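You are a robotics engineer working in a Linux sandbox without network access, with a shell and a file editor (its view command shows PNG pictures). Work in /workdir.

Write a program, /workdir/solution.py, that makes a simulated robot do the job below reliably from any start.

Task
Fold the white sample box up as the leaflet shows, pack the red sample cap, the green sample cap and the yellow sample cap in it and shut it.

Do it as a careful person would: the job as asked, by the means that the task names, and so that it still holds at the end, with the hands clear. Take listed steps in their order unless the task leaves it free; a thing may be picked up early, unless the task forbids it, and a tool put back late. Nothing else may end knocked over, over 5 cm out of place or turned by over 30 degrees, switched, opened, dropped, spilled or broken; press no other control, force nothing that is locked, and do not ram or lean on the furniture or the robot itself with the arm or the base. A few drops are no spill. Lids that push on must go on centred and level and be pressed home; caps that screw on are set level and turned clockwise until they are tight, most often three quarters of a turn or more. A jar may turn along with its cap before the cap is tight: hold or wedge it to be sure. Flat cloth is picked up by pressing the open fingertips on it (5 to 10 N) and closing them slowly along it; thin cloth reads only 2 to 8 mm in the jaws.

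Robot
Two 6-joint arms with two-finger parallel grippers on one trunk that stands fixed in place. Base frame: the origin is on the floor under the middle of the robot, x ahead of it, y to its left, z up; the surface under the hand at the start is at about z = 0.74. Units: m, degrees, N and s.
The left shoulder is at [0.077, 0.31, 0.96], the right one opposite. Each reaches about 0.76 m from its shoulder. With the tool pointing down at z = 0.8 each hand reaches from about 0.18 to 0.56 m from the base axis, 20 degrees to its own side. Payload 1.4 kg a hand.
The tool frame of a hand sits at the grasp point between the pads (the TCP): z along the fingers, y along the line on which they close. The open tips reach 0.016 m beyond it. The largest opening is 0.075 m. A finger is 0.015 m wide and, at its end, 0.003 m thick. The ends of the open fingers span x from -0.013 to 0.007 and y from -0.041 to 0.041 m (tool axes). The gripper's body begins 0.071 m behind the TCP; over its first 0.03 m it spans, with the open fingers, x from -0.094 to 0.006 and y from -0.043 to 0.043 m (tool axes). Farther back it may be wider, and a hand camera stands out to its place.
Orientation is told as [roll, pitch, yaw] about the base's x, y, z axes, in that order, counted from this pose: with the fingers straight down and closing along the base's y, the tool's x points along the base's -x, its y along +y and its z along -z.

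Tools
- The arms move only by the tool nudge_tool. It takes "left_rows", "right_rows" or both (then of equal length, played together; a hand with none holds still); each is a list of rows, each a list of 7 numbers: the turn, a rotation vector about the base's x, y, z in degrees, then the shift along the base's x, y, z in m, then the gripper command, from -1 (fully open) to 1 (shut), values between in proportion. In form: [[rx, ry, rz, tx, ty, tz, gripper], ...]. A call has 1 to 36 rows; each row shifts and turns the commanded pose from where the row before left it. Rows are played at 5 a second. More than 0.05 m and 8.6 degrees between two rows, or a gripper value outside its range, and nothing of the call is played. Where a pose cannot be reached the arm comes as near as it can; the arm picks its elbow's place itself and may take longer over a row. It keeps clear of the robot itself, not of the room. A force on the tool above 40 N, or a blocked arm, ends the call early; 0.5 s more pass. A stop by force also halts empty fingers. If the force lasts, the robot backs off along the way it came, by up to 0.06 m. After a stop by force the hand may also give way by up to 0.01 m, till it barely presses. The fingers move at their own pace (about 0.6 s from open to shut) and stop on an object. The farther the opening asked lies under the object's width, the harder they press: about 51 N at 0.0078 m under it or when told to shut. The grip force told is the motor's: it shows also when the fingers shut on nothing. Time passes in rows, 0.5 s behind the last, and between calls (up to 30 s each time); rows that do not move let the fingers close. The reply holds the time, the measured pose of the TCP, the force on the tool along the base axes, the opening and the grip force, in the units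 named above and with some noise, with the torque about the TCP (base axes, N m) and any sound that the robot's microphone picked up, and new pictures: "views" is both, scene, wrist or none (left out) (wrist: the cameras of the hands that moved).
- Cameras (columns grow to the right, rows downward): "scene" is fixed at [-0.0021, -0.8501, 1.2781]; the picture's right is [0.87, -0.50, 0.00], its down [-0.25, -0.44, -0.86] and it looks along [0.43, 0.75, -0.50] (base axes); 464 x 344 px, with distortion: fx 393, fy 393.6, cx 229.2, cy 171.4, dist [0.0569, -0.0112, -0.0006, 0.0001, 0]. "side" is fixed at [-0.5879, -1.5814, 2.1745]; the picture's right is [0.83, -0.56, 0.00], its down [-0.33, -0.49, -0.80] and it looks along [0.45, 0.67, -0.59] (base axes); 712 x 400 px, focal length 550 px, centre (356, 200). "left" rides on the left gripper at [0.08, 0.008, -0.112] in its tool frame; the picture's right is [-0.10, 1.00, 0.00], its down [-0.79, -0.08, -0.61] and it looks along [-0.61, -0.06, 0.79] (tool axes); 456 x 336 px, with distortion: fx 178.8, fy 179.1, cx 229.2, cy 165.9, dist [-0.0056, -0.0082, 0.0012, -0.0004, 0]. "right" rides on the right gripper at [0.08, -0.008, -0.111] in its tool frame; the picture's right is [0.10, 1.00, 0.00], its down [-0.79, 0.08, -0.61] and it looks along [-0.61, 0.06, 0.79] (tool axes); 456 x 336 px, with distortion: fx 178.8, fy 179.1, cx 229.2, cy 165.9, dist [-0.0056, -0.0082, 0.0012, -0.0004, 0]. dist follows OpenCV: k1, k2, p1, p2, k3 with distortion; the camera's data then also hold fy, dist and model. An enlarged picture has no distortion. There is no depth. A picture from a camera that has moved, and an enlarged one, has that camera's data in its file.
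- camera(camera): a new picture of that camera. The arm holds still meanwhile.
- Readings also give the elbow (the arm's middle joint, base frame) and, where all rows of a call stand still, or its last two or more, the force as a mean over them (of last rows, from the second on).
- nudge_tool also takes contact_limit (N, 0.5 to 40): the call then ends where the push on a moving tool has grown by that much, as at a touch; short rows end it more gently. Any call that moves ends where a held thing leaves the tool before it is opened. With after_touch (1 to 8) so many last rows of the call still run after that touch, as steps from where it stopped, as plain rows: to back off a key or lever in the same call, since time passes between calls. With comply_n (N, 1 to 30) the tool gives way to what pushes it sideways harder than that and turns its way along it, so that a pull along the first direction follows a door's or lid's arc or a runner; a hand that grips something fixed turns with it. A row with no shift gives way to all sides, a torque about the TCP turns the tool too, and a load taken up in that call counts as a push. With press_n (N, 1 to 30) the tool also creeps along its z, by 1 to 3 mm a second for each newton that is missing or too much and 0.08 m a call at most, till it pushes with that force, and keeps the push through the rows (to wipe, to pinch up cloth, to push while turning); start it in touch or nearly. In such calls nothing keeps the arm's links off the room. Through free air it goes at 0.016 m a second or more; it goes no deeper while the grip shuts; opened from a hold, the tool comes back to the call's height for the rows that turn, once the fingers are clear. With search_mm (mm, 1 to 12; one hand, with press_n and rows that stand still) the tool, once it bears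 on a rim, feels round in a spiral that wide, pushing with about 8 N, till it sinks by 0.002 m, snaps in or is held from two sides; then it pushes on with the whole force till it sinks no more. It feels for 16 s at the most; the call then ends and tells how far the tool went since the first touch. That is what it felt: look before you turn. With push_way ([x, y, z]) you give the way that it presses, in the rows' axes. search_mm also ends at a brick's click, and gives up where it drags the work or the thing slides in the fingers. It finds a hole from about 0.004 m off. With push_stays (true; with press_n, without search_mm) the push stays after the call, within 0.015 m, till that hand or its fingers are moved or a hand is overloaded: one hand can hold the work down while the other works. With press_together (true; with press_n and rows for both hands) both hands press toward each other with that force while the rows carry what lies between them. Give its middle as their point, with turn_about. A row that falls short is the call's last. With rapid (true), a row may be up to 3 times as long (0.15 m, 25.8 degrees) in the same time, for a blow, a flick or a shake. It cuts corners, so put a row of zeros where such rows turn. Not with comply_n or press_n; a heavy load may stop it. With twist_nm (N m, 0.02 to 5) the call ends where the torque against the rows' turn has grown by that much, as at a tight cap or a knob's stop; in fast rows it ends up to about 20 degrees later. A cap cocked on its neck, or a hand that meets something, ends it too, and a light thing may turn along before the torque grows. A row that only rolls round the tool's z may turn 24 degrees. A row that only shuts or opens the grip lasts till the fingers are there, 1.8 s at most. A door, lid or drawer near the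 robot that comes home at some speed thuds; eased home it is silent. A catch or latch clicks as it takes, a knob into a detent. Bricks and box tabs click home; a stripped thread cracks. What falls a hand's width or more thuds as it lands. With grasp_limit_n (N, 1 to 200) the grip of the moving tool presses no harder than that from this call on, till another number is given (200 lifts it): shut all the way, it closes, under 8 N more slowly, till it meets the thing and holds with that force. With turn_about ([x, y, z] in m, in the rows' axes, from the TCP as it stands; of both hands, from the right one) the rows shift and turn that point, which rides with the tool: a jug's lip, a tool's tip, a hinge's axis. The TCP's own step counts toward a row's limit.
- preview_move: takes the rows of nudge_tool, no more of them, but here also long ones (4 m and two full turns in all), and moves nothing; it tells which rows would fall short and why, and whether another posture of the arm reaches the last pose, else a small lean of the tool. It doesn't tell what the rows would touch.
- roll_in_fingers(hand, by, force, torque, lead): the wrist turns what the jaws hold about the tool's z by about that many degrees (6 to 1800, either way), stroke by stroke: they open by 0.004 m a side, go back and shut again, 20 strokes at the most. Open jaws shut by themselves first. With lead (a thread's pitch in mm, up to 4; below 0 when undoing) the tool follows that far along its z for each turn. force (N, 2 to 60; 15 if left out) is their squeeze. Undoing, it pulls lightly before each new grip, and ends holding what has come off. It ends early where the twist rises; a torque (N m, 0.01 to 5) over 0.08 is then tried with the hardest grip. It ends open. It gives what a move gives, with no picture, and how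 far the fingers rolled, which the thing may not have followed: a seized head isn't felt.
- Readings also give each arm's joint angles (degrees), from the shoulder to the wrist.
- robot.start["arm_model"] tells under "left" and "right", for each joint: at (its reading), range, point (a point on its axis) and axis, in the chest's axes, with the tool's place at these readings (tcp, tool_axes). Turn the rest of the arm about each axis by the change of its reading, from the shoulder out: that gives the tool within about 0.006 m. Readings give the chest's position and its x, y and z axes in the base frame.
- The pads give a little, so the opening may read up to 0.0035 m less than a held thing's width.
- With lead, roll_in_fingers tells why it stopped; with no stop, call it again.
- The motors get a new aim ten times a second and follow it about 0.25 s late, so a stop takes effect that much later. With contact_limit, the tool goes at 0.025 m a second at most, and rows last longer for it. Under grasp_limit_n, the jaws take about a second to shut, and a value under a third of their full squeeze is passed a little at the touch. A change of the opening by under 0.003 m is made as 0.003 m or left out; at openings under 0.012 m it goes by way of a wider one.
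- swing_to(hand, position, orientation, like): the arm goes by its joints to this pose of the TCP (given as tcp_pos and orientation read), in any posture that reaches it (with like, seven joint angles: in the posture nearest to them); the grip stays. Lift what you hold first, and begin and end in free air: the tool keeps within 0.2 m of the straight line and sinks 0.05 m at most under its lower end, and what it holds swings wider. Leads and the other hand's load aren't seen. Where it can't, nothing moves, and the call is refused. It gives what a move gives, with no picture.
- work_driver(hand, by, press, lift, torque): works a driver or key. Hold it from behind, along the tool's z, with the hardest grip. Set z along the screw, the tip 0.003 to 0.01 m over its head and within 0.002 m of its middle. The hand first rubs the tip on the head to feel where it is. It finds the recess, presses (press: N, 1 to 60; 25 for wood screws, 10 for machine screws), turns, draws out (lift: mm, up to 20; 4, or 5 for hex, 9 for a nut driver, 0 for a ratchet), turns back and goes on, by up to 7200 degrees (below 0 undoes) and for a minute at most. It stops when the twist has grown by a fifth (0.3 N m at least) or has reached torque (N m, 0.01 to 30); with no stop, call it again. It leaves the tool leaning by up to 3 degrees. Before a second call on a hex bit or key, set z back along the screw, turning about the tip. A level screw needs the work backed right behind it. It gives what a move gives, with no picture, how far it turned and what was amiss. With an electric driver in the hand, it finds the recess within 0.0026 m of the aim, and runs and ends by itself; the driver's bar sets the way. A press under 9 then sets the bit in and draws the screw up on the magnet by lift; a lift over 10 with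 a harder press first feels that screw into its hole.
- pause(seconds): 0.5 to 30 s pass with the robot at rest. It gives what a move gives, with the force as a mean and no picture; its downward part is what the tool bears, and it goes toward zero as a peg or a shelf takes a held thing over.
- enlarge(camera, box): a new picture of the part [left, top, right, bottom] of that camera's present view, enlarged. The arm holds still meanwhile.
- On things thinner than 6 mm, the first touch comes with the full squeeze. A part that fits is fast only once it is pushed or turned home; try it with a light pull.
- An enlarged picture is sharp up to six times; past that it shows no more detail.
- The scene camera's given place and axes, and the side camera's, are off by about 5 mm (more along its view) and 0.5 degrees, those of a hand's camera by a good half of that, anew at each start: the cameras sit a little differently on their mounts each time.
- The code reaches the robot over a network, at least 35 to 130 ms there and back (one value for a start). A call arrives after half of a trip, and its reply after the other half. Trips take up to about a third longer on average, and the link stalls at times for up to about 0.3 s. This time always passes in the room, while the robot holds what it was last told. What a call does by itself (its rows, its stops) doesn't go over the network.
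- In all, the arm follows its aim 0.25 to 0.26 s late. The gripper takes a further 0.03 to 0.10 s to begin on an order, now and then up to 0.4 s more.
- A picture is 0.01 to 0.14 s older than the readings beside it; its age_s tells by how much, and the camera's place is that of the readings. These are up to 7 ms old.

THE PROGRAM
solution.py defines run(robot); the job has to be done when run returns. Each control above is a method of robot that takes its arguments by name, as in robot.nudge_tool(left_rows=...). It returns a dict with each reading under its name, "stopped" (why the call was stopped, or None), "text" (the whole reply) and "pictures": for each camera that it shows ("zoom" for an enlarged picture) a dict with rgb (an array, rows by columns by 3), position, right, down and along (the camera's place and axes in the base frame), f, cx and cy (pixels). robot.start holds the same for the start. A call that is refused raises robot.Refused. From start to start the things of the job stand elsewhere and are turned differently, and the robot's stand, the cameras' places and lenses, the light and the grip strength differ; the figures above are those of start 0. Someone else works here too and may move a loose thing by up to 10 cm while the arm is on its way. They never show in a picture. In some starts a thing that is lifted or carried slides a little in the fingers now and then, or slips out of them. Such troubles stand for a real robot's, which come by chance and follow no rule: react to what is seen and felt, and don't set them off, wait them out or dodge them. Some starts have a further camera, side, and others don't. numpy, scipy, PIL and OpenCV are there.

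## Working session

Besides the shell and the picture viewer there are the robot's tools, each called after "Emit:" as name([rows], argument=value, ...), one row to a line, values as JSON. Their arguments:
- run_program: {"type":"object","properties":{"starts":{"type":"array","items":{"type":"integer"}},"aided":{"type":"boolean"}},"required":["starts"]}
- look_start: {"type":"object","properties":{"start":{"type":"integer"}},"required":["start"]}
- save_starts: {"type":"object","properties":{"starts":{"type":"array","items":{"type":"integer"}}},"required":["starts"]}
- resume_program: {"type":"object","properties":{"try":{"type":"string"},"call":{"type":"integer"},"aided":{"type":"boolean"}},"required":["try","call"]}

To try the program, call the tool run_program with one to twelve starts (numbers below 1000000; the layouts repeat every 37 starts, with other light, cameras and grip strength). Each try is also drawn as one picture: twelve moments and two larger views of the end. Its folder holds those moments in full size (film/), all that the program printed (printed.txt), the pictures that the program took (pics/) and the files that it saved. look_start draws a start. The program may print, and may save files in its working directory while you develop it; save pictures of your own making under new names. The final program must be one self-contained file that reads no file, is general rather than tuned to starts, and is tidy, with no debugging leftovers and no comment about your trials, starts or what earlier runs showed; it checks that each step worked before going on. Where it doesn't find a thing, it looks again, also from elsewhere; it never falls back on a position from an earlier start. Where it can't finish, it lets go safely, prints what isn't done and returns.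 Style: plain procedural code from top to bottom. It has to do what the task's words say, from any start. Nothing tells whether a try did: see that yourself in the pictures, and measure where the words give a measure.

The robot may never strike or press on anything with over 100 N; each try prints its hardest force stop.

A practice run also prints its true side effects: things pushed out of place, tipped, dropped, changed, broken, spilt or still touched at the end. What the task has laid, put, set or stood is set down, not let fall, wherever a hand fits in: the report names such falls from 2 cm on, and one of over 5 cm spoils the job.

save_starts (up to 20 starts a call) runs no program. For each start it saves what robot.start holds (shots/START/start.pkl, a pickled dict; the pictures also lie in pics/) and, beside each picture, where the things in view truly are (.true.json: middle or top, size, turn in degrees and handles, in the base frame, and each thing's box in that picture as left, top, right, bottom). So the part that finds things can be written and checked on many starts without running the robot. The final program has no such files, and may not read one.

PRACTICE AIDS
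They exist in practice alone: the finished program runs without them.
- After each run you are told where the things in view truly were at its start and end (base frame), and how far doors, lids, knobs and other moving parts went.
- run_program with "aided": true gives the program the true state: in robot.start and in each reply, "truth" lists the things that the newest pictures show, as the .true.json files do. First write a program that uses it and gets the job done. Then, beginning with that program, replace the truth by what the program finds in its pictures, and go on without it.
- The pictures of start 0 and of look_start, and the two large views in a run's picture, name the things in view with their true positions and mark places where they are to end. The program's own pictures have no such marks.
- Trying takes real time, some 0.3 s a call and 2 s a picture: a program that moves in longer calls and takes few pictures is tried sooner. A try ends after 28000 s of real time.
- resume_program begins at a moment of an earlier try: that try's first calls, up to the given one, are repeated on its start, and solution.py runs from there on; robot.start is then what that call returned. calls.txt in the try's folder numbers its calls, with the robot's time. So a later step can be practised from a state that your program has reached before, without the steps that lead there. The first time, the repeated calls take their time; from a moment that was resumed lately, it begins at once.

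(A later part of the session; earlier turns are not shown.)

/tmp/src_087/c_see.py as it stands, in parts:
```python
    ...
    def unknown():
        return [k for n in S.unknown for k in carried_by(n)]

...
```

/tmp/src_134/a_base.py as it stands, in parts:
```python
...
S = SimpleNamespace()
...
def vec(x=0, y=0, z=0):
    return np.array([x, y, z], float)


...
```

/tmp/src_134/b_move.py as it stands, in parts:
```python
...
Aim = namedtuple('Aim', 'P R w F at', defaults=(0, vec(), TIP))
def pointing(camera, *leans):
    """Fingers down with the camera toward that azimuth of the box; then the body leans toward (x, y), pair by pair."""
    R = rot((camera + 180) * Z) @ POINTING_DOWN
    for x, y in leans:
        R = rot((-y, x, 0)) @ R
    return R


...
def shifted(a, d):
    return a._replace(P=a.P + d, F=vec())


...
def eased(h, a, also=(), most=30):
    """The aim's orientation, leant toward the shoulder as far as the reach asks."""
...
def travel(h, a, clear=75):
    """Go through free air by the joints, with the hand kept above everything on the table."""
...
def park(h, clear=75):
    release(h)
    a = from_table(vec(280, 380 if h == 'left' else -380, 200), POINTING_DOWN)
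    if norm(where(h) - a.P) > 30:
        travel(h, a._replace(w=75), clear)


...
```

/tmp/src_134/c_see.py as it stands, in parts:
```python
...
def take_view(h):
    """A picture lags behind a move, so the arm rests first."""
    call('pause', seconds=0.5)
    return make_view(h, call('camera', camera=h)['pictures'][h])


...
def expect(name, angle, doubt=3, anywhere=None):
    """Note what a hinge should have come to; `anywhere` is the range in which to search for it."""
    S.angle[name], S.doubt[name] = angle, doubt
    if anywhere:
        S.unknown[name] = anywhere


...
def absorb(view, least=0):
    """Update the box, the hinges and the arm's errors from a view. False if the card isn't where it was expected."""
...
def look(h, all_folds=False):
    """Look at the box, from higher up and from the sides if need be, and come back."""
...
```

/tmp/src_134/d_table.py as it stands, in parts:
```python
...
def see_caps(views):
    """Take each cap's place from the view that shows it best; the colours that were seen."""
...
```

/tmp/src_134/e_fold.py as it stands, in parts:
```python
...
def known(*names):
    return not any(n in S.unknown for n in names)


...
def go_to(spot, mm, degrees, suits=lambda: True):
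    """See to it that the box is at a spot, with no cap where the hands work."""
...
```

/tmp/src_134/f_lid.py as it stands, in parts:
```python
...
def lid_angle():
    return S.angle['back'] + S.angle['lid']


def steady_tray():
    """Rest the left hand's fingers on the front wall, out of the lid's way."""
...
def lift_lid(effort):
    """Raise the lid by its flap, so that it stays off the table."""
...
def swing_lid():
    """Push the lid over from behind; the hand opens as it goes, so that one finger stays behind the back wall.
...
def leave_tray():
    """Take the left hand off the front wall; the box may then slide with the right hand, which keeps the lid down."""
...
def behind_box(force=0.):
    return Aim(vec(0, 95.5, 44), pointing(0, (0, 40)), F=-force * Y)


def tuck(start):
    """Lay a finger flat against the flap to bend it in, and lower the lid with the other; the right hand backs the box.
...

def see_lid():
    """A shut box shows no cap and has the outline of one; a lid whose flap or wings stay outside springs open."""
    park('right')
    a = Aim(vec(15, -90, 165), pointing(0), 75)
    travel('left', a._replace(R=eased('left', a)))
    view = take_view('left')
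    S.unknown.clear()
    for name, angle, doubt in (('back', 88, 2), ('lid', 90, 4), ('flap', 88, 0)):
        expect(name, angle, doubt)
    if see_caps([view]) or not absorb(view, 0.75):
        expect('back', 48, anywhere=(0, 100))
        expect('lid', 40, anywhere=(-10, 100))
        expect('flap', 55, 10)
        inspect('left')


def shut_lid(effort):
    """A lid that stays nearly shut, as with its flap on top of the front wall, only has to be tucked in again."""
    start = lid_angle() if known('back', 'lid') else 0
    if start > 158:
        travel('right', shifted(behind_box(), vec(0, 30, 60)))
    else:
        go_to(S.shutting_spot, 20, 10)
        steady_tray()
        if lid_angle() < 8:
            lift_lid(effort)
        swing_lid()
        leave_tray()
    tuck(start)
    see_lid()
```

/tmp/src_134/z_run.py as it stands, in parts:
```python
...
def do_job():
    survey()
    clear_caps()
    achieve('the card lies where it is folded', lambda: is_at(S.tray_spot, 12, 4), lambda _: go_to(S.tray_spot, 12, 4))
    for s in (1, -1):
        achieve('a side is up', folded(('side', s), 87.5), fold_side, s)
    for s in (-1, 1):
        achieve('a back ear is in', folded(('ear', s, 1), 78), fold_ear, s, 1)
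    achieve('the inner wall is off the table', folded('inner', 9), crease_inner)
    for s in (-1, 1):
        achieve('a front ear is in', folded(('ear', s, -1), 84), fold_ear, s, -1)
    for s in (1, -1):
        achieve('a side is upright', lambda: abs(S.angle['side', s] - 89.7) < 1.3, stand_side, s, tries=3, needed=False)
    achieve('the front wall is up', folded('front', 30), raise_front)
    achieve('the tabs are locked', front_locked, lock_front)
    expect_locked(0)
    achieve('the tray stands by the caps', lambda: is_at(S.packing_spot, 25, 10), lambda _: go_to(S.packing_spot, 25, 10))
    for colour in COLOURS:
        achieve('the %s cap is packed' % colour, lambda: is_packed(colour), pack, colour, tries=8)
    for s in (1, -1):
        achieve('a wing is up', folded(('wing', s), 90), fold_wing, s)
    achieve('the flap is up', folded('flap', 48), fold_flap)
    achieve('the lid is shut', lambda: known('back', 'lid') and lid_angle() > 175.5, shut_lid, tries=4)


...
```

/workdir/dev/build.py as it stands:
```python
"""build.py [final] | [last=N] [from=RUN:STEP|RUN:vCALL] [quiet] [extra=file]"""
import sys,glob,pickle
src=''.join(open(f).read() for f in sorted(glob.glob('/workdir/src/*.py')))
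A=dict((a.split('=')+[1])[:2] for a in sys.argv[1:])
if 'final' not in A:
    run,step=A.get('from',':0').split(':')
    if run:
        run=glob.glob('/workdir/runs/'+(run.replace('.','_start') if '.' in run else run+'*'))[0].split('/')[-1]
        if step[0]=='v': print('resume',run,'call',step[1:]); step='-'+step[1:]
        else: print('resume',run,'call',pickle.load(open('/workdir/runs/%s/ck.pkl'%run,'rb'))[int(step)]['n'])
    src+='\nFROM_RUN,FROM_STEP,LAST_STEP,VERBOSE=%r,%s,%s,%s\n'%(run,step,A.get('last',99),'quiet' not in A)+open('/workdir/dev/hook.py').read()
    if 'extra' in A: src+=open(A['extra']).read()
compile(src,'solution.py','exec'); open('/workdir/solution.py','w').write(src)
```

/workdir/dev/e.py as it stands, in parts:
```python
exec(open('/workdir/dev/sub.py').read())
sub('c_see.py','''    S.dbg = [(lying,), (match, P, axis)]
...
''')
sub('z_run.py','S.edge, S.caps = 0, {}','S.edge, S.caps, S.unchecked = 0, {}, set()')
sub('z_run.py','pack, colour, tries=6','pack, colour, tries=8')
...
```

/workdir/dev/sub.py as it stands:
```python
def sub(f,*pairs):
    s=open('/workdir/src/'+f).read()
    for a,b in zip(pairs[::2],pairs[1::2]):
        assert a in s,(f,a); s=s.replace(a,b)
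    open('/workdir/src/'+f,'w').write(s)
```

```bash
cd /workdir; rm -f src/*.new; cat > /tmp/ed.py <<'E'
exec(open('/workdir/dev/sub.py').read())
s=open('/workdir/src/f_lid.py').read()
i=s.index('def see_lid():')
s=s[:i]+'''def see_lid():
    """A box that is shut, or nearly, shows no cap and has the outline of one. Any other lid has sprung open."""
    park('right')
    for a in (Aim(vec(75, -75, 160), pointing(-45, (17, -17))), Aim(vec(110, -190, 170), pointing(0))):
        travel('left', a)
        view = take_view('left')
        S.unknown.clear()
        for name, angle, doubt in (('back', 88, 2), ('lid', 90, 4), ('flap', 88, 0)):
            expect(name, angle, doubt)
        if not see_caps([view]) and absorb(view, 0.85):
            return
        expect('back', 48, anywhere=(0, 100))
        expect('lid', 40, anywhere=(-10, 100))
        expect('flap', 55, 10)
    a = Aim(vec(15, -90, 165), pointing(0), 75)
    travel('left', a._replace(R=eased('left', a)))
    look('left')


def is_shut():
    if not known('back', 'lid'):
        see_lid()
    return known('back', 'lid') and lid_angle() > 175.5


def shut_lid(effort):
    """A lid that stays nearly shut, as with its flap on top of the front wall, only has to be tucked in again."""
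    start = lid_angle() if known('back', 'lid') else 0
    if start > 158:
        travel('right', shifted(behind_box(), vec(0, 30, 60)))
        expect('lid', 90, anywhere=(-10, 100))
    else:
        go_to(S.shutting_spot, 20, 10)
        steady_tray()
        if lid_angle() < 8:
            lift_lid(effort)
        swing_lid()
        leave_tray()
    tuck(start)
'''
open('/workdir/src/f_lid.py','w').write(s)
sub('z_run.py',"lambda: known('back', 'lid') and lid_angle() > 175.5, shut_lid, tries=4","is_shut, shut_lid, tries=4")
E
python3 /tmp/ed.py; cat src/d_table.py | sed -n '/^def survey/,$p'
```

```text
def survey():
    """Find the box, the caps, the table's edges and where it is bare."""
    views = [make_view(h, S.robot.start['pictures'][h]) for h in HANDS[::-1]]
    for far in (False, True):
        views += [overlook(h, y, far) for h, y in (('left', 330), ('right', -80), ('right', -330), ('left', 80))]
        views += [] if far else [overlook('left', 120, True)]
        if not find_box(views):
            continue
        card = placed(card_corners(S.angle), box_frame())
        bare = grown(card, 10) | (sum(from_above(view, view.brown) for view in views) > 0.5)
        bare = cv2.morphologyEx(bare.astype(np.uint8), cv2.MORPH_OPEN, np.ones((3, 3), np.uint8))
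        labels = cv2.connectedComponents(bare)[1]
        S.bare = labels == np.median(labels[card])
        front_face = np.median(GRID_X[S.bare.argmax(0)][S.bare.sum(0) > 30])
        S.edge = front_face + 10 + 0.12 * max(front_face - 190, 0)
        S.right_end = np.median(GRID_Y[S.bare.argmax(1)][S.bare.sum(1) > 100])
        if len(see_caps(views)) == len(COLOURS):
            break
    else:
        raise Failed('the box and the three caps were not all found')
    S.bare &= grown(card, 10) | (sum(map(table_vote, views)) > 0)
    for middle in S.caps.values():
        S.bare |= near(middle, 52) & (GRID[..., 0] > S.edge)
    things = ~S.bare & (np.abs(GRID[..., 0] - S.edge - 160) < 145) & (GRID[..., 1] > 100)
    things = cv2.morphologyEx(things.astype(np.uint8), cv2.MORPH_OPEN, np.ones((5, 5), np.uint8))
    choose_spots(GRID_Y[things.any(0).argmax()])


def choose_spots(left_end):
    """Where the box is worked on. The near side lies either well on the table or well over its edge."""
    x = max(402, S.edge + 168) if S.edge < 258 else max(385, S.edge + 78)
    y = np.clip(S.right_end + 375, -175, -125)
    S.tray_spot, S.front_spot, S.packing_spot = vec(x, y, 180), vec(x, -115, 180), vec(x, -15, 180)
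    S.lid_spot, S.shutting_spot = vec(x, np.clip(left_end - 190, -15, 30), 180), vec(x, np.clip(left_end - 230, -65, 30), 180)


def is_at(spot, mm, degrees):
    return norm(S.estimate[:2] - spot[:2]) < mm and abs(wrap(S.estimate[2] - spot[2])) < degrees


def between(a, b, t):
    """A pose of the card on its way from a to b, turning about its middle."""
    middle = 80 * Y
    yaw = a[2] + t * wrap(b[2] - a[2])
    p = (1 - t) * apply(flat_frame(*a), middle) + t * apply(flat_frame(*b), middle) - rot(yaw * Z) @ middle
    return vec(*p[:2], yaw)


def stations(goal):
    """The poses by which the card gets to a goal; a wide turn is made over the table's front edge."""
    start = S.estimate[:3].copy()
    turn = wrap(goal[2] - start[2])
    if abs(turn) < 60:
        return [start, goal]
    pivot = vec(max(310, S.edge + 65), -170)
    yaws = start[2] + np.linspace(0, turn, int(abs(turn) / 40) + 2)[:-1]
    return [start] + [vec(*(pivot - rot(yaw * Z) @ (80 * Y))[:2], yaw) for yaw in yaws] + [goal]


def needed_room():
    """Where no cap's middle may be: on the card's way to the spot for folding, and where the hands work there."""
    poses = stations(S.tray_spot)
    room = np.zeros(GRID.shape[:2], bool)
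    for a, b in zip(poses, poses[1:]):
        for t in np.linspace(0, 1, 8):
            room |= placed(card_corners(S.angle), flat_frame(*between(a, b, t)))
    lanes = [np.array([(-x, y, 0), (x, y, 0), (x, 400, 0), (-x, 400, 0)]) for x, y in ((205, -200), (130, -262))]
    return grown(room, CAP_RADIUS + 15) | placed(lanes, flat_frame(*S.front_spot))


def from_shoulder(h, P):
    return norm(P[..., :2] - S.arm[h].points[0][:2], axis=-1)


def toward_shoulder(h, P, turn=0, lean=0):
    """An orientation in the base frame with the camera toward the shoulder, turned from there, leaning its way."""
    d = S.arm[h].points[0][:2] - P[:2]
    return rot((np.degrees(np.arctan2(d[1], d[0])) + turn) * Z) @ pointing(0, (lean, 0))


def drag_points(a, b):
    """A point of the card for each hand that lies flat on the table and within reach at both poses; or None."""
    F = panel_frames(S.angle)
    P = np.array([(x, y, 3) for x in np.arange(-120, 121, 20) for y in np.arange(-180, 341, 20)], float)
    flat = [(P[:, :2] @ p.normals.T < p.offsets - 8).all(1) for n, p in CARD.items() if F[n][2, 2] > 0.998]
    P = P[np.any(flat, 0)]
    if len(flat) < len(CARD):
        P = P[(np.abs(P[:, 0]) < 25) & (np.abs(np.abs(P[:, 1]) - 91) > 45)]
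    ends = np.array([apply(flat_frame(*pose), P) for pose in (a, b)])
    off = ((ends[..., 0] < S.edge + 25) | (ends[..., 1] < S.right_end + 25)).any(0)
    cost = {}
    for h in HANDS:
        far = from_shoulder(h, ends)
        cost[h] = (np.maximum(far - 470, 0) + 2 * np.maximum(260 - far, 0)).max(0) + 1000 * (off | (far > 640).any(0))
    apart = norm(P[:, None] - P, axis=-1)
    beside = (ends[:, :, None, 1] - ends[:, None, :, 1]).min(0)
    total = (cost['left'][:, None] + cost['right'] + 0.3 * np.maximum(330 - apart, 0)
             + 3 * np.maximum(180 - apart, 0) + 3 * np.maximum(130 - beside, 0))
    i, j = np.unravel_index(total.argmin(), total.shape)
    return {'left': P[i], 'right': P[j]} if total[i, j] < 500 else None


def drag(goal, force):
    """Slide the card over the table under a fingertip of each hand, as far toward a goal as they can take it at once."""
    poses = {}
    for _ in range(5):
        points = drag_points(S.estimate[:3], goal)
        if points:
            break
        goal = between(S.estimate[:3], goal, 0.6)
    else:
        raise Failed('the hands cannot reach the card to move it')
    for h in HANDS:
        release(h)
    for h, P in points.items():
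        ends = np.array([apply(flat_frame(*pose), P) for pose in (S.estimate[:3], goal)])
        lean = np.interp(from_shoulder(h, ends).max(), [440, 640], [0, 32])
        poses[h] = toward_shoulder(h, ends.mean(0), 0, lean)
    for h in HANDS[::-1]:
        hold(h, points[h], box_frame()[:3, :3].T @ poses[h], force)
    start, goals = S.estimate[:3].copy(), {h: [] for h in HANDS}
    ways = {h: apply(flat_frame(*goal), P) - apply(flat_frame(*start), P) for h, P in points.items()}
    for t in np.linspace(0, 1, int(max(map(norm, ways.values())) / 10) + 2):
        S.estimate[:3] = between(start, goal, t)
        B = box_frame()[:3, :3].T
        for h in HANDS:
            S.holding[h] = Aim(points[h], B @ poses[h], F=force * (0.35 * B @ unit(ways[h]) - Z))
            goals[h].append(command(h, S.holding[h]))
    may_have_moved(8, 2)
    play(goals, wait=1)
    for h in HANDS:
        learn(h, S.holding[h], 0.8)
    play({h: [command(h, S.holding[h])] for h in HANDS}, step=6, wait=1)
    for h in HANDS:
        forget(h)
    aims, S.holding = S.holding, dict.fromkeys(HANDS)
    for part in (lambda a: a._replace(F=-force * Z), lambda a: shifted(a, 0), lambda a: shifted(a, 90 * Z)):
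        play({h: [command(h, part(a))] for h, a in aims.items()})
    look('right')


def carry(goal):
    """Slide the folded tray by its front wall."""
    park('right')
    release('left')
    for lean in range(10, 31, 4):
        a = Aim(vec(0, -88.3, 30), pointing(0, (lean, -3)), 36)
        if in_reach('left', shifted(a, 60 * Z)) and in_reach('left', a):
            break
    travel('left', shifted(a, 60 * Z))
    look('left')
    settle('left', shifted(a, 40 * Z))
    move('left', a, wait=1)
    a = a._replace(w=0)
    move('left', a, wait=5, grasp_limit_n=20)
    if not 4 < opening('left') < 16:
        raise Mishap('the front wall is not in the jaws')
    start, goals = S.estimate[:3].copy(), []
    for t in np.linspace(0, 1, 8)[1:]:
        S.estimate[:3] = start + t * vec(*(goal - start)[:2], wrap(goal[2] - start[2]))
        goals.append(command('left', a._replace(F=-Z)))
    may_have_moved(5, 3)
    play({'left': goals}, step=15, wait=1)
    settle('left', a)
    a = a._replace(w=36)
    move('left', a, wait=3, grasp_limit_n=200)
    move('left', shifted(a, 70 * Z))
    look('left')


def obstacles(but):
    """Distances to all that stands on the table but one cap, and to what is taller than a cap."""
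    tall = cv2.morphologyEx((~S.bare & (GRID[..., 0] > S.edge + 10)).astype(np.uint8), cv2.MORPH_OPEN, np.ones((3, 3), np.uint8))
    tall = (tall > 0) | placed([P for P in card_corners(S.angle) if P[:, 2].max() > 25], box_frame())
    caps = [near(middle, CAP_RADIUS) for colour, middle in S.caps.items() if colour != but]
    return distance_to(np.any(caps + [tall], 0)), distance_to(tall)


def cap_grip(colour, middle, floor, lean):
    """The aim round a cap at that place with the most room for the hand, and that room.

    The camera under the hand allows no more than MOST_LEAN; for what is asked beyond, the cap is taken short of its middle.
    """
    low, tall = obstacles(colour)
    best, most = None, -np.inf
    short, lean = max(lean - MOST_LEAN, 0), min(lean, MOST_LEAN)
    for turn in sorted(range(-110, 111, 10), key=abs):
        R = toward_shoulder('left', middle, turn, lean)
        a = from_table(vec(*middle, floor + 7 + (lean / 16) ** 2) + short * unit(R[:, 0] * [1, 1, 0]), R)
        P = apply(wanted_pose(a), np.vstack([finger_points(72), CAMERA_BODY])) - S.estimate[3] * Z
        room = min(value_at(low, P[P[:, 2] < 32]).min(), value_at(tall, P[P[:, 2] < 64]).min(), trunk_gap(a) - 22, 22)
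        room -= 2 * max(5 - room, 0) + abs(turn) / 15
        if room > most and all(in_reach('left', shifted(a, z * Z), 33 if lean < 44 else 28) for z in (0, 75)):
            best, most = a, room
    return best, most


def best_lean(colour, goal, floor, leans):
    """A cap is taken and set down with the same lean, so that it stays level. None if no lean reaches both places."""
    rooms = [sum(cap_grip(colour, *place, lean)[1] for place in ((S.caps[colour], 0), (goal, floor)))
             - abs(lean - 8) / 5 - 2 * max(lean - 44, 0) for lean in leans]
    return leans[np.argmax(rooms)] if np.isfinite(max(rooms)) else None


def topple(colour, middle, axis):
    """Lay a cap that stands on its rim flat, by drawing its top along its axis to the side with more room."""
    room = np.minimum(obstacles(colour)[0], GRID[..., 0] - S.edge)
    way = max((axis, -axis), key=lambda way: value_at(room, middle + 42 * way))
    a = from_table(vec(*middle[:2], middle[2] - S.estimate[3] + CAP_RADIUS), read_pose('left')[:3, :3])
    travel('left', shifted(a, 25 * Z))
    settle('left', shifted(a, 12 * Z))
    a = shifted(a, -4 * Z)
    move('left', a, step=4, wait=1)
    a = shifted(a, 45 * way @ box_frame()[:3, :3])
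    move('left', a, step=5, wait=1)
    move('left', shifted(a, 40 * Z))
    S.caps[colour] = (middle + 42 * way)[:2]


def see_cap(colour, a):
    """Where a cap lies now, seen with the left hand from this aim or else from above the table."""
    travel('left', a)
    view = take_view('left')
    if colour in see_caps([view]):
        standing = cap_on_rim(view, colour)
        if not standing:
            S.unchecked.discard(colour)
            return S.caps[colour]
        topple(colour, *standing)
    for y, far in ((S.caps[colour][1], False), (300, False), (60, True), (260, True), (-60, False)):
        if colour in see_caps([overlook('left', np.clip(y, -60, 380), far)]):
            return S.caps[colour]
    raise Mishap('the %s cap is nowhere to be seen' % colour)


def take_cap(colour, place, leans):
    """Bring the hand over a cap until the cap is seen where the hand is, and grip it. Gives the hand's lean."""
    park('right')
    release('left')
    for _ in range(5):
        planned, lean = S.caps[colour], best_lean(colour, *place(), leans)
        if lean is None:
            return None
        a = cap_grip(colour, planned, 0, lean)[0]._replace(w=75)
        seen = see_cap(colour, shifted(a, 70 * Z))
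        if norm(seen - planned) < 12:
            a = shifted(a, box_frame()[:3, :3].T @ vec(*(seen - planned)))
            settle('left', shifted(a, 32 * Z))
            see_caps([take_view('left')])
            if norm(S.caps[colour] - seen) < 7:
                break
    else:
        raise Mishap('the %s cap is not where it was seen' % colour)
    move('left', a, step=10, wait=1)
    move('left', a._replace(w=0), wait=6, grasp_limit_n=12)
    if not holds_cap():
        raise Mishap('the %s cap is not in the jaws' % colour)
    return lean


def holds_cap():
    return 46 < opening('left') < 63 and S.sent['left'][1] == 0


def bring_cap(colour, goal, floor, lean, height):
    """Carry the cap in the left hand at that height to above a place; gives the aim for setting it down."""
    a = cap_grip(colour, goal, floor, lean)[0]
    if a is None:
        raise Mishap('the place for the %s cap is out of reach' % colour)
    travel('left', shifted(a, height * Z), clear=height)
    return a


def move_cap(colour, place, leans, into_box=False):
    """Move a cap to the place that `place()` gives. After a mishap on the way it is put back. False if out of reach."""
    lean = take_cap(colour, place, leans)
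    if lean is None:
        return False
    here, origin = Aim(where('left'), hand_in_box('left')[:3, :3]), S.caps[colour]
    S.unchecked.add(colour)
    goal, floor = place()
    height = 40 if value_at(obstacles(colour)[1], np.linspace(origin, goal, 30)).min() > CAP_RADIUS + 12 else 72
    try:
        move('left', shifted(here, height * Z), step=15)
        a = bring_cap(colour, goal, floor, lean, height)
        if into_box:
            look('left')
            before, goal = goal, place()[0]
            if norm(goal - before) > 20:
                raise Mishap('the box has been moved')
            a = bring_cap(colour, goal, floor, lean, height)
    except Mishap:
        S.caps[colour] = origin
        if holds_cap():
            set_down(bring_cap(colour, origin, 0, lean, height), height)
        raise
    S.caps[colour] = goal
    set_down(a, height)
    S.unchecked.discard(colour)
    return True


def set_down(a, height):
    settle('left', shifted(a, max(32, height - 25) * Z))
    settle('left', shifted(a, 8 * Z), times=1, step=10)
    move('left', a._replace(F=-Z), step=4, wait=1)
    a = a._replace(w=70)
    move('left', a, wait=3, grasp_limit_n=200)
    move('left', shifted(a, 75 * Z), step=15)
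    glance('left')


def caps_in_the_way():
    room = needed_room()
    return [colour for colour, middle in S.caps.items() if value_at(room, middle) > 0.5]


def put_aside(colour):
    def place():
        gap = np.minimum(obstacles(colour)[0], GRID[..., 0] - S.edge) - CAP_RADIUS
        far = from_shoulder('left', GRID)
        cost = (0.1 * norm(GRID - S.caps[colour], axis=-1) - np.minimum(gap, 35) + 10 * np.maximum(12 - gap, 0)
                + 0.5 * np.maximum(far - 480, 0) + np.maximum(270 - far, 0) + 1000 * (grown(needed_room(), 12) | ~S.bare))
        if cost.min() > 200:
            raise Failed('there is no room to put the %s cap aside' % colour)
        return GRID[np.unravel_index(cost.argmin(), cost.shape)], 0

    if not move_cap(colour, place, LEANS + FAR_LEANS):
        raise Mishap('the %s cap is out of reach' % colour)
```

```bash
cd /workdir; cat src/e_fold.py
```

```text
# ---------------------------------------------------------------- folding the tray

def outward(name):
    return vec(*-CARD[name].normals[0])


def known(*names):
    return not any(n in S.unknown for n in names)


def folded(name, least):
    return lambda: known(name) and S.angle[name] >= least


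def pinch(name, C, L, R0, level, squeeze, top):
    """Pin the card behind a flat panel's hinge with one fingertip, pinch the panel's edge and tilt it up."""
    h, d, w = 'right', outward(name), 75

    def aim(x, z, tilt, w, force=0, jaws=None, share=0.):
        R = rot(tilt * np.cross(d, Z)) @ R0
        tip = fingertip(R, -d, w)
        at = tip * [1, 1 - 2 * share, 1]
        return Aim(C + x * d + z * Z + R @ (at - tip), R, w if jaws is None else jaws, -force * Z, at)

    x = L + 6 - w
    travel(h, aim(x, 70, level, w))
    look(h)
    settle(h, aim(x, 13, level, w), step=25)
    move(h, aim(x, 3, level, w, 2, share=0.5), step=3, wait=1)
    move(h, aim(x, 3, level, w, 21, share=0.3), wait=1)
    expect(name, 10, anywhere=(0, 40))
    move(h, aim(x, 3, level, w, 21, 0, 0.3), wait=7, grasp_limit_n=14)
    w = opening(h)
    x = (where(h, fingertip(R0, -d, w)) - C) @ d
    forget(h)
    move(h, aim(x, 3, level, w, 25, 0, 0.1), step=30)
    tilts = [aim(x, 3, tilt, w, np.interp(tilt, [14, top], [26, 21]), 0) for tilt in np.linspace(0, top, 6)]
    move(h, *tilts, step=45, turn=8.4, wait=1, grasp_limit_n=squeeze)
    move(h, aim(x, 3, top, 75, 6), step=40, wait=1)
    move(h, aim(x - 4, 12, top, 75), aim(x - 4, 30, 10, 75), aim(x + 50, 85, 0, 75), grasp_limit_n=200)
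    may_have_moved(8, 3)
    inspect(h)
    return w


def crease(name, C, L, R, top):
    """Pinch a panel until its edge stays off the table. Where the pinning fingertip slid, it gets more of the load."""
    level = -2.6
    for squeeze in (20, 23, 17, 21, 14):
        if S.angle[name] >= 9 or overhangs(name, C, L):
            return
        park('left')
        release('right')
        level += 1.3 if pinch(name, C, L, R, level, squeeze, top) < L + 12 else -0.7
    if S.angle[name] < 9:
        raise Mishap('a panel does not come up')


def overhangs(name, C, L):
    return apply(box_frame(), C + L * outward(name))[0] < S.edge


def can_be_lifted(name, C, L):
    """A panel's edge has to stand well out over the table's, or lie well on the table and clear of the robot."""
    x = apply(box_frame(), C + L * outward(name))[0]
    return x < S.edge - 12 or x > max(S.edge + 16, 252) or S.angle[name] > 25


def push_over(h, name, C, L, R, w, end, push, presses=(), dwell=0):
    """Lift a panel by its edge with one finger's pad, fold it over to `end` and press the fold down.

    Once the panel is well up, the push slants toward the fingertip that holds the card, lest the card turn about it.
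    """
    d, r = outward(name), L - 10
    at, along = fingertip(R, d, w), np.cross(Z, d)
    slant = np.clip((S.holding[other(h)].P - C) @ along / 200, -0.3, 0.3) * along

    def aim(x, z, F=vec()):
        return Aim(C + x * d + z * Z, R, w, F, at)

    def by_edge(angle, under, off=0., F=vec()):
        c, s = cos_sin(angle)
        return aim(L * c + 3 * s - 0.75 + off + under * R[:, 2] @ d, L * s - under, F)

    def arc(angle):
        c, s = cos_sin(angle)
        if angle > 90:
            F = np.interp(angle, [60, 160], [32, 39]) * push / r * (c * Z + s * (slant - d))
            return aim(r * c + 3 * s, 3 + r * s - 3 * c, F)
        F = np.interp(angle, [start, start + 12, 40, 60, 85], [-1, 1, 1.5, 1.5, 0]) * Z
        F += np.interp(angle, [60, 75], [1, 0.8]) * push * (np.clip((angle - 55) / 20, 0, 1) * slant - d)
        return by_edge(angle, np.interp(angle, [55, 75, 90], [12, 14, 9]), 0, F)

    c, s = cos_sin(S.angle[name])
    travel(h, aim(L * c + 12, max(80, L * s + 25)))
    look(h)
    start, (c, s) = min(S.angle[name], 27), cos_sin(S.angle[name])
    move(h, aim(L * c + 10, L * s + 12))
    settle(h, aim(L * c + 7, max(6, L * s - 10)), step=12)
    expect(name, 0.57 * end, anywhere=(0, 130))
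    if L * s < 42:
        angle = np.degrees(np.arctan2(s, c))
        under = 12 if overhangs(name, C, L) else min(12, L * s + 2)
        move(h, by_edge(angle, under, 6, -Z), step=4, wait=1)
        move(h, by_edge(angle, under, 0, -push * d - Z), step=12, wait=1)
        move(h, *map(arc, np.linspace(angle, 62, 11)[1:]), wait=1)
    for angle in np.linspace(76, end, int((end - 76) / 14) + 1):
        if cos_sin(angle)[0] < c:
            trace(h, [arc(angle)], gain=0.5, most=30, times=3 if angle > 100 else 1)
    forget(h)
    for force in presses:
        z = max((where(h, at) - C)[2] - 5, 6)
        move(h, aim(2 - r, z, -force * (Z + 0.15 * d)), step=15, wait=1)
    if dwell:
        call('pause', seconds=dwell)
    back = [aim(r * c + 3, r * s + 6) for c, s in zip(*cos_sin(np.linspace(160 if presses else end, 90, 5)))]
    move(h, *back, aim(15, r + 5), aim(20, 90))


def side_hand(s, y_left, y_right):
    """The hand that folds a panel on that side of the card, and its orientation; the other one holds the card down."""
    if s > 0:
        if not S.holding['right']:
            park('left')
        hold('right', vec(0, y_right, 3), pointing(0, (0, 25)), 25)
        return 'left', pointing(270, (0, -20), (13, 0))
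    release('right')
    hold('left', vec(32, y_left, 3), pointing(0, (12, -29)), 20)
    return 'right', pointing(90, (0, 20), (-8, 0))


def fold_side(s, effort):
    name, C, L = ('side', s), vec(86.4 * s, 50), 51.6
    go_to(S.tray_spot, 25, 8, lambda: can_be_lifted(name, C, L))
    crease(name, C, L, pointing(90, (0, 10)), 27)
    h, R = side_hand(s, -52, 52)
    for t in (1, -1):
        expect(('ear', s, t), S.angle['ear', s, t], 1)
    push_over(h, name, C * [1, -s, 1], L, R, 75, 135, 5.5, (11, 19, 27 + effort), 2 + 4 * effort)
    expect(name, 90, anywhere=(0, 130))
    for t in (1, -1):
        expect(('ear', s, t), -39, anywhere=(-70, 30))
    inspect(h)


def finger_points(w):
    return np.vstack([A[:4] * t + A[4:] * (1 - t) for A in hand_parts(w)[:4] for t in np.linspace(0, 1, 8)])


def ear_hand(s, t):
    """The hand that works at a corner of the tray and its orientation there; the other one holds the floor down."""
    go_to(S.tray_spot if t > 0 else S.front_spot, 28, 10)
    if t > 0:
        release('right')
        hold('left', vec(35, -52, 3), pointing(0, (12, -28)))
        return 'right', pointing(295, (0, 20))
    if not S.holding['right']:
        park('left')
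    hold('right', vec(0, 30, 3), pointing(0, (0, 20)))
    return 'left', pointing(45, (0, -20)) if s > 0 else pointing(55, (18, -25))


def fold_ear(s, t, effort):
    """Sweep an ear round with the shut fingers, till it lies nearly against its side."""
    name, (h, upright) = ('ear', s, t), ear_hand(s, t)

    def aim(angle, more=0., force=0.):
        fingers = (finger_points(0) - TIP) @ R.T
        side = 90 - 13 * np.clip(angle / 90 - 1, 0, 1) ** 1.5
        F = panel_frames({**S.angle, ('side', s): side, name: angle})[name]
        off = (fingers[fingers[:, 2] < 22] @ F[:3, 2]).max() + more
        return Aim(apply(F, (117 * s, np.interp(angle, [-40, 30], [124, 134]) * t, -off)), R, 0, force * F[:3, 2])

    R = upright
    for _ in range(2):
        a = aim(S.angle[name], 12)
        R = eased(h, a._replace(R=upright), [a.P + 45 * Z], 21)
    travel(h, shifted(aim(S.angle[name], 12), 45 * Z))
    expect(name, S.angle[name], 6)
    look(h)
    start = S.angle[name]
    settle(h, shifted(aim(start, 12), 33 * Z), times=1)
    move(h, aim(start, 12))
    expect(name, 90, anywhere=(-60, 130))
    expect(('side', s), 80, 8)
    angles = [*np.linspace(178, start + 10, int((178 - start) / 25) + 1)[::-1], 178]
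    trace(h, [aim(a, 0, np.interp(a, [-40, 178], [0.3, 1.8 + 0.4 * effort])) for a in angles], most=30)
    if effort:
        call('pause', seconds=3 * effort)
    forget(h)
    move(h, *map(aim, np.linspace(158, 80, 4)), shifted(aim(75), 55 * Z))
    inspect(h)


def stand_side(s, effort):
    """Nudge a side upright, push by push. Leaning in it would stop the wall top, and leaning out its ear would."""
    name, (h, R) = ('side', s), ear_hand(s, -1)
    inward = 1 if S.angle[name] < 90 else -1
    fingers = (finger_points(0) - TIP) @ R.T

    def aim(angle, rise=0.):
        F = panel_frames({**S.angle, name: angle})[name]
        off = (inward * fingers[fingers[:, 2] < 16] @ F[:3, 2]).max()
        return Aim(apply(F, (124 * s, -60 if s > 0 else -70, 1.5 - inward * (1.5 + off))) + rise * Z, R)

    clear, goal = S.angle[name] - 13 * inward, 89.7 - 5 * inward
    travel(h, aim(clear, 50))
    look(h)
    settle(h, aim(clear, 25), times=1)
    poses = [command(h, a) for a in (aim(clear, 50), aim(clear), aim(goal))]
    for _ in range(5):
        play({h: poses[1:2]}, wait=1)
        play({h: poses[2:]}, step=2.5, wait=2)
        play({h: poses[1::-1]})
        expect(name, inward * max(inward * goal, inward * S.angle[name]), 4)
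        look(h)
        missing = 89.7 - S.angle[name]
        if inward * missing < 1:
            break
        poses[2] = frame(p=-0.8 * s * np.clip(missing, -6, 6) * box_frame()[:3, 0]) @ poses[2][0], 0
        goal = S.angle[name] + np.clip(missing, -6, 6)


def crease_inner(effort):
    go_to(S.tray_spot, 30, 10)
    crease('inner', vec(45, -149.6), 50.4, pointing(0), 33)
    move('right', Aim(vec(0, -100, 120), pointing(0, (0, 20))), step=30)


def raise_front(effort):
    """Lift the front wall by the edge of the inner wall, so that it stays half up."""
    h, R, L = ear_hand(1, -1)[0], pointing(0, (10, 0), (0, -12)), 104
    at = fingertip(R, -Y, 60)

    def aim(y, z, F=vec()):
        return Aim(vec(0, -91.6 - y, z), R, 60, F, at)

    def arc(angle):
        c, s = cos_sin(angle)
        F = 2.4 * min(1, (angle - 7) / 15) * vec(0, s, c) + np.interp(angle, [20, 60], [4, 0]) * vec(0, c, -s)
        return aim(L * c, L * s - np.interp(angle, [7, 45, 100], [10, 12, 25]), F)

    travel(h, aim(L + 10, 70))
    look(h)
    settle(h, aim(L + 9, 4), step=15)
    move(h, aim(L, 3, 4 * Y), step=12, wait=1)
    expect('front', 42, anywhere=(0, 80))
    expect('top', 2, 5)
    expect('inner', 15, 6)
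    for first, last in ((7, 35), (35, 65), (65, 95)):
        move(h, *map(arc, np.linspace(first, last, 5)[1:]), wait=1)
        learn(h, arc(last), most=30)
    forget(h)
    move(h, aim(70, 75), aim(90, 75), aim(100, 115))
    inspect(h)


def at_wall(y, z, lean, w, forward=0., up=0.):
    R = pointing(0, (15, 0), (0, -lean))
    return Aim(vec(0, y, z), R, w, vec(0, forward, up), fingertip(R, Y, w))


def roll_front(h):
    """Push the front wall upright with one finger and roll the inner wall over it with the other."""
    def arc(angle):
        (c, s), force = cos_sin(angle), np.interp(angle, [40, 60, 92], [0, 2.5, 4])
        return at_wall(-91.6 - 38 * c - 3 * s, 2 + 38 * s - 3 * c, np.interp(angle, [30, 90], [45, 60]), 0, force * s, force * c)

    travel(h, at_wall(-165, 110, 18, 0))
    look(h)
    move(h, at_wall(-195, 90, 45, 0), at_wall(-180, 40, 45, 0))
    settle(h, at_wall(-140, 18, 45, 0), times=1)
    expect('front', 52, anywhere=(20, 100))
    expect('top', 50, 15)
    expect('inner', 55, 20)
    over = [(-95, 52, 62, 19, 3.2, 1.5), (-86, 68, 62, 34, 2.6, 1.5), (-76, 82, 62, 50, 2.2, 1), (-68, 87, 60, 56, 2.2, -1),
            (-60, 81, 53, 58, 2.5, -2.5), (-55, 72, 45, 57, 2.7, -3.2), (-52, 62, 36, 54, 2.8, -3.7),
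            (-51, 53, 27, 50, 3, -3.8), (-52, 44, 18, 46, 3.5, -3.5)]
    trace(h, [*map(arc, (45, 60, 75, 88)), *(at_wall(*p) for p in over)], most=50)
    move(h, at_wall(-55, 34, 10, 43, 2, -3.5), step=10)
    for force in (3, 5, 7, 9, 12):
        move(h, at_wall(-57, 20, 3, 40, 0, -force), step=10, wait=1)
        if where(h)[2] < 20:
            break
    forget(h)


def work_tabs(h, z, squeeze, leans):
    """Grip both walls down to that height and tilt the grip, which shears the inner one down till its tabs click home."""
    move(h, at_wall(-86, z, leans[0], 0), steady=False, step=4, wait=5, grasp_limit_n=squeeze)
    for lean in leans[1:]:
        if not S.clicked:
            move(h, at_wall(-86, z, lean, 0, 0, -2), steady=False, turn=4, wait=1)
    move(h, at_wall(-86, z, 4, 0, 0, -2), steady=False, turn=3, wait=1)
    move(h, at_wall(-78, 20, 10, 20), steady=False, turn=5, wait=2)


def lock_front(effort):
    h = ear_hand(1, -1)[0]
    if folded('front', 80)():
        expect('top', 72, 8)
        expect('inner', 105, 8)
        travel(h, at_wall(-70, 100, 0, 36))
        look(h)
        settle(h, at_wall(-70, 66, 0, 36), times=1)
        move(h, at_wall(-70, 20, 0, 36), step=10, wait=1)
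        forget(h)
    else:
        roll_front(h)
    for z, squeeze, *leans in ((15, 35, 0, -8, 10, -12, 10, -13), (22, 35, 10, -13), (20, 40, 10, -13, 12, -13), (22, 20, 10, -13),
                               (32, 25, 10, -13), (22, 35, 10, -13)):
        work_tabs(h, z, squeeze, leans)
        if S.clicked:
            expect_locked(2)
            break
    move(h, at_wall(-72, 24, 0, 32), steady=False, wait=1, grasp_limit_n=200)
    move(h, at_wall(-72, 100, 0, 32))
    inspect(h)


def expect_locked(doubt):
    for name, angle in (('front', 89.5), ('top', 82), ('inner', 97), (('side', 1), 90.5), (('side', -1), 90.5),
                        (('ear', 1, -1), 90), (('ear', -1, -1), 90)):
        expect(name, angle, doubt)


def front_locked():
    return S.clicked and folded('front', 80)()


def go_to(spot, mm, degrees, suits=lambda: True):
    """See to it that the box is at a spot, with no cap where the hands work."""
    if not front_locked():
        for colour in caps_in_the_way():
            put_aside(colour)
    for force in (7, 9, 12, 14, 0):
        if is_at(spot, mm, degrees) and suits():
            return
        if force and front_locked():
            carry(spot)
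        elif force:
            for goal in stations(spot)[1:]:
                drag(goal, force)
    raise Mishap('the box did not get to its place')
```

```bash
cd /workdir; python3 dev/build.py quiet
```

```text
(no output)
```

Emit:
run_program(starts=[108,95,102,88,86,91,96,77,84,101,107,110], aided=true)

```text
start 108: the program ran to its end; ended at 1273 s after 798 calls; force stops 0; side effects: none; picture: runs/138_start108/film.png
truly, at the start (base frame, m): white sample box middle [0.333, -0.141, 0.741], turned 148.0 degrees; red sample cap middle [0.284, 0.113, 0.753], turned -127.0 degrees; white sample box inside top [0.332, -0.143, 0.743], turned 148.0 degrees; green sample cap middle [0.428, 0.134, 0.753], turned -1.0 degrees; yellow sample cap middle [0.525, 0.158, 0.753], turned -4.0 degrees; white paste jar middle [0.235, 0.465, 0.759], turned -90.0 degrees; white sample box right side middle [0.238, -0.083, 0.741], turned to 0.0 degrees (shut 90.0, open 0.0); white sample box back wall middle [0.272, -0.241, 0.741], turned to -0.0 degrees (shut 90.0, open 0.0); white sample box front wall middle [0.395, -0.041, 0.741], turned to -0.0 degrees (shut 90.0, open 0.0); white sample box right back ear middle [0.177, -0.182, 0.741], turned to 0.0 degrees (shut 90.0, open 0.0); white sample box left side middle [0.429, -0.2, 0.741], turned to -0.0 degrees (shut 90.0, open 0.0); white sample box right front ear middle [0.299, 0.017, 0.741], turned to -0.0 degrees (shut 90.0, open 0.0); white sample box wall top middle [0.41, -0.017, 0.741], turned to -0.0 degrees (shut 90.0, open 0.0); white sample box left back ear middle [0.368, -0.299, 0.741], turned to 0.0 degrees (shut 90.0, open 0.0); purple paste jar middle [0.235, 0.295,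 0.759], turned -90.0 degrees; white sample box inner wall middle [0.425, 0.008, 0.741], turned to -0.0 degrees (shut 90.0, open 0.0)
truly, at the end (base frame, m): white sample box middle [0.406, 0.031, 0.741], turned 176.0 degrees; red sample cap middle [0.403, -0.013, 0.756], turned -146.0 degrees; white sample box inside top [0.406, 0.029, 0.743], turned 176.0 degrees; green sample cap middle [0.443, 0.049, 0.756], turned 31.0 degrees; yellow sample cap middle [0.371, 0.053, 0.756], turned -24.0 degrees; white sample box wall top middle [0.412, 0.119, 0.793], turned to 81.0 degrees (shut 90.0, open 0.0); white sample box right front ear middle [0.355, 0.123, 0.767], turned to 89.6 degrees (shut 90.0, open 0.0); white sample box right lid wing middle [0.326, 0.032, 0.77], turned to 96.0 degrees (shut 90.0, open 0.0); white sample box inner wall middle [0.412, 0.116, 0.768], turned to 98.1 degrees (shut 90.0, open 0.0); white sample box right side middle [0.32, 0.037, 0.767], turned to 90.2 degrees (shut 90.0, open 0.0); white sample box lid flap middle [0.411, 0.111, 0.767], turned to 86.2 degrees (shut 90.0, open 0.0); white sample box lid middle [0.406, 0.024, 0.79], turned to 93.6 degrees (shut 90.0, open 0.0); white sample box front wall middle [0.412, 0.123, 0.767], turned to 89.5 degrees (shut 90.0, open 0.0); white sample box left front ear middle [0.469, 0.116, 0.767], turned to 89.6 degrees (shut 90.0, open 0.0); white sample box left lid wing middle [0.486, 0.022, 0.77], turned to 94.1 degrees (shut 90.0, open 0.0); white sample box left side middle [0.492, 0.026, 0.767], turned to 90.1 degrees (shut 90.0, open 0.0)
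truly, parts that move: white sample box right side turns from 90 (shut) to 0 (open) degrees: 0 at the start, 0 to 160.9 on the way, 90.2 at the end; white sample box back wall turns from 90 (shut) to 0 (open) degrees: -0 at the start, -2 to 90.6 on the way, 87.7 at the end; white sample box front wall turns from 90 (shut) to 0 (open) degrees: -0 at the start, -1.5 to 90.7 on the way, 89.5 at the end; white sample box right back ear turns from 90 (shut) to 0 (open) degrees: 0 at the start, -78.1 to 172 on the way, 91 at the end; white sample box left side turns from 90 (shut) to 0 (open) degrees: -0 at the start, -0 to 159.8 on the way, 90.1 at the end; white sample box right front ear turns from 90 (shut) to 0 (open) degrees: -0 at the start, -78.1 to 172 on the way, 89.6 at the end; white sample box wall top turns from 90 (shut) to 0 (open) degrees: -0 at the start, -0.1 to 97.3 on the way, 81 at the end; white sample box left back ear turns from 90 (shut) to 0 (open) degrees: 0 at the start, -73.3 to 159.7 on the way, 89.5 at the end
1@15 x2
#130 Trouble before the card lies where it is folded: the box did not get to its place
2@54 x2
The box is folded, packed and shut.
calls 798 clock 1273.0

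start 95: the program ran to its end; ended at 1045 s after 682 calls; force stops 0; side effects: none; picture: runs/138_start95/film.png
truly, at the start (base frame, m): white sample box middle [0.387, -0.109, 0.741], turned 157.0 degrees; red sample cap middle [0.366, 0.214, 0.753], turned -6.0 degrees; white sample box inside top [0.386, -0.11, 0.743], turned 157.0 degrees; green sample cap middle [0.536, 0.247, 0.753], turned 112.0 degrees; yellow sample cap middle [0.267, 0.183, 0.753], turned 86.0 degrees; white sample box right side middle [0.283, -0.065, 0.741], turned to 0.0 degrees (shut 90.0, open 0.0); white sample box right back ear middle [0.238, -0.173, 0.741], turned to 0.0 degrees (shut 90.0, open 0.0); white sample box back wall middle [0.341, -0.217, 0.741], turned to -0.0 degrees (shut 90.0, open 0.0); white sample box right front ear middle [0.329, 0.043, 0.741], turned to -0.0 degrees (shut 90.0, open 0.0); white sample box front wall middle [0.432, 0.0, 0.741], turned to -0.0 degrees (shut 90.0, open 0.0); white sample box left side middle [0.49, -0.152, 0.741], turned to 0.0 degrees (shut 90.0, open 0.0); purple paste jar middle [0.235, 0.395, 0.759], turned -90.0 degrees; white sample box wall top middle [0.444, 0.026, 0.741], turned to -0.0 degrees (shut 90.0, open 0.0); white sample box left back ear middle [0.445, -0.26, 0.741], turned to 0.0 degrees (shut 90.0, open 0.0); white sample box right lid wing middle [0.202, -0.283, 0.741], turned to 0.0 degrees (shut 90.0, open 0.0); white sample box lid middle [0.298, -0.32, 0.741], turned to 0.0 degrees (shut 90.0, open 0.0)
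truly, at the end (base frame, m): white sample box middle [0.424, 0.025, 0.741], turned 176.0 degrees; red sample cap middle [0.42, -0.015, 0.756], turned -70.0 degrees; white sample box inside top [0.424, 0.024, 0.743], turned 176.0 degrees; yellow sample cap middle [0.39, 0.048, 0.756], turned 121.0 degrees; white sample box wall top middle [0.43, 0.114, 0.793], turned to 82.8 degrees (shut 90.0, open 0.0); white sample box right lid wing middle [0.343, 0.027, 0.772], turned to 92.9 degrees (shut 90.0, open 0.0); white sample box right side middle [0.338, 0.031, 0.767], turned to 90.4 degrees (shut 90.0, open 0.0); white sample box lid flap middle [0.43, 0.105, 0.771], turned to 87.3 degrees (shut 90.0, open 0.0); white sample box lid middle [0.423, 0.018, 0.792], turned to 92.5 degrees (shut 90.0, open 0.0); white sample box inner wall middle [0.43, 0.11, 0.768], turned to 96.4 degrees (shut 90.0, open 0.0); white sample box front wall middle [0.43, 0.117, 0.767], turned to 89.5 degrees (shut 90.0, open 0.0); white sample box left front ear middle [0.487, 0.11, 0.767], turned to 89.6 degrees (shut 90.0, open 0.0); white sample box right back ear middle [0.36, -0.058, 0.767], turned to 90.6 degrees (shut 90.0, open 0.0); white sample box left lid wing middle [0.504, 0.016, 0.772], turned to 93.2 degrees (shut 90.0, open 0.0); white sample box left side middle [0.511, 0.019, 0.767], turned to 89.3 degrees (shut 90.0, open 0.0); white sample box back wall middle [0.417, -0.067, 0.767], turned to 87.6 degrees (shut 90.0, open 0.0)
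truly, parts that move: white sample box right side turns from 90 (shut) to 0 (open) degrees: 0 at the start, 0 to 160.8 on the way, 90.4 at the end; white sample box right back ear turns from 90 (shut) to 0 (open) degrees: 0 at the start, -77.7 to 172 on the way, 90.6 at the end; white sample box back wall turns from 90 (shut) to 0 (open) degrees: -0 at the start, -2.1 to 90.6 on the way, 87.6 at the end; white sample box right front ear turns from 90 (shut) to 0 (open) degrees: -0 at the start, -77.8 to 172 on the way, 89.6 at the end; white sample box front wall turns from 90 (shut) to 0 (open) degrees: -0 at the start, -1.1 to 90.7 on the way, 89.5 at the end; white sample box left side turns from 90 (shut) to 0 (open) degrees: 0 at the start, 0 to 155.4 on the way, 89.3 at the end; white sample box wall top turns from 90 (shut) to 0 (open) degrees: -0 at the start, -0 to 97.3 on the way, 82.8 at the end; white sample box left back ear turns from 90 (shut) to 0 (open) degrees: 0 at the start, -57.2 to 159.1 on the way, 89.5 at the end
10@280 x2
19@519 x2
The box is folded, packed and shut.
calls 682 clock 1044.6

start 102: the program ran to its end; ended at 1146 s after 723 calls; force stops 0; side effects: none; picture: runs/138_start102/film.png
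truly, at the start (base frame, m): white sample box middle [0.467, -0.303, 0.741], turned -174.0 degrees; red sample cap middle [0.346, 0.013, 0.753], turned -53.0 degrees; white sample box inside top [0.467, -0.304, 0.743], turned -174.0 degrees; green sample cap middle [0.433, 0.003, 0.753], turned 96.0 degrees; yellow sample cap middle [0.419, 0.108, 0.753], turned -60.0 degrees; white paste jar middle [0.335, 0.365, 0.759], turned -90.0 degrees; purple paste jar middle [0.335, 0.195, 0.759], turned -90.0 degrees; white sample box right front ear middle [0.344, -0.197, 0.741], turned to -0.0 degrees (shut 90.0, open 0.0); white sample box right side middle [0.355, -0.314, 0.741], turned to 0.0 degrees (shut 90.0, open 0.0); white sample box front wall middle [0.455, -0.186, 0.741], turned to -0.0 degrees (shut 90.0, open 0.0); white sample box wall top middle [0.452, -0.157, 0.741], turned to -0.0 degrees (shut 90.0, open 0.0); white sample box right back ear middle [0.367, -0.43, 0.741], turned to 0.0 degrees (shut 90.0, open 0.0); teal box middle [0.52, 0.28, 0.767], turned -90.0 degrees; white sample box inner wall middle [0.45, -0.129, 0.741], turned to 0.0 degrees (shut 90.0, open 0.0); white sample box back wall middle [0.478, -0.419, 0.741], turned to -0.0 degrees (shut 90.0, open 0.0); white sample box left front ear middle [0.567, -0.175, 0.741], turned to -0.0 degrees (shut 90.0, open 0.0)
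truly, at the end (base frame, m): white sample box middle [0.393, -0.042, 0.741], turned -179.0 degrees; red sample cap middle [0.393, -0.085, 0.756], turned -166.0 degrees; white sample box inside top [0.393, -0.044, 0.743], turned -179.0 degrees; green sample cap middle [0.427, -0.022, 0.756], turned 85.0 degrees; yellow sample cap middle [0.36, -0.025, 0.756], turned 26.0 degrees; white sample box wall top middle [0.392, 0.046, 0.793], turned to 77.6 degrees (shut 90.0, open 0.0); white sample box right front ear middle [0.335, 0.046, 0.767], turned to 89.6 degrees (shut 90.0, open 0.0); white sample box right lid wing middle [0.313, -0.047, 0.769], turned to 93.9 degrees (shut 90.0, open 0.0); white sample box right side middle [0.307, -0.043, 0.767], turned to 90.5 degrees (shut 90.0, open 0.0); white sample box lid middle [0.393, -0.049, 0.789], turned to 93.9 degrees (shut 90.0, open 0.0); white sample box inner wall middle [0.392, 0.043, 0.769], turned to 101.4 degrees (shut 90.0, open 0.0); white sample box front wall middle [0.392, 0.05, 0.767], turned to 89.6 degrees (shut 90.0, open 0.0); white sample box lid flap middle [0.392, 0.038, 0.765], turned to 86.0 degrees (shut 90.0, open 0.0); white sample box left front ear middle [0.45, 0.047, 0.767], turned to 89.6 degrees (shut 90.0, open 0.0); white sample box right back ear middle [0.336, -0.131, 0.767], turned to 89.5 degrees (shut 90.0, open 0.0); white sample box left lid wing middle [0.474, -0.045, 0.769], turned to 94.7 degrees (shut 90.0, open 0.0)
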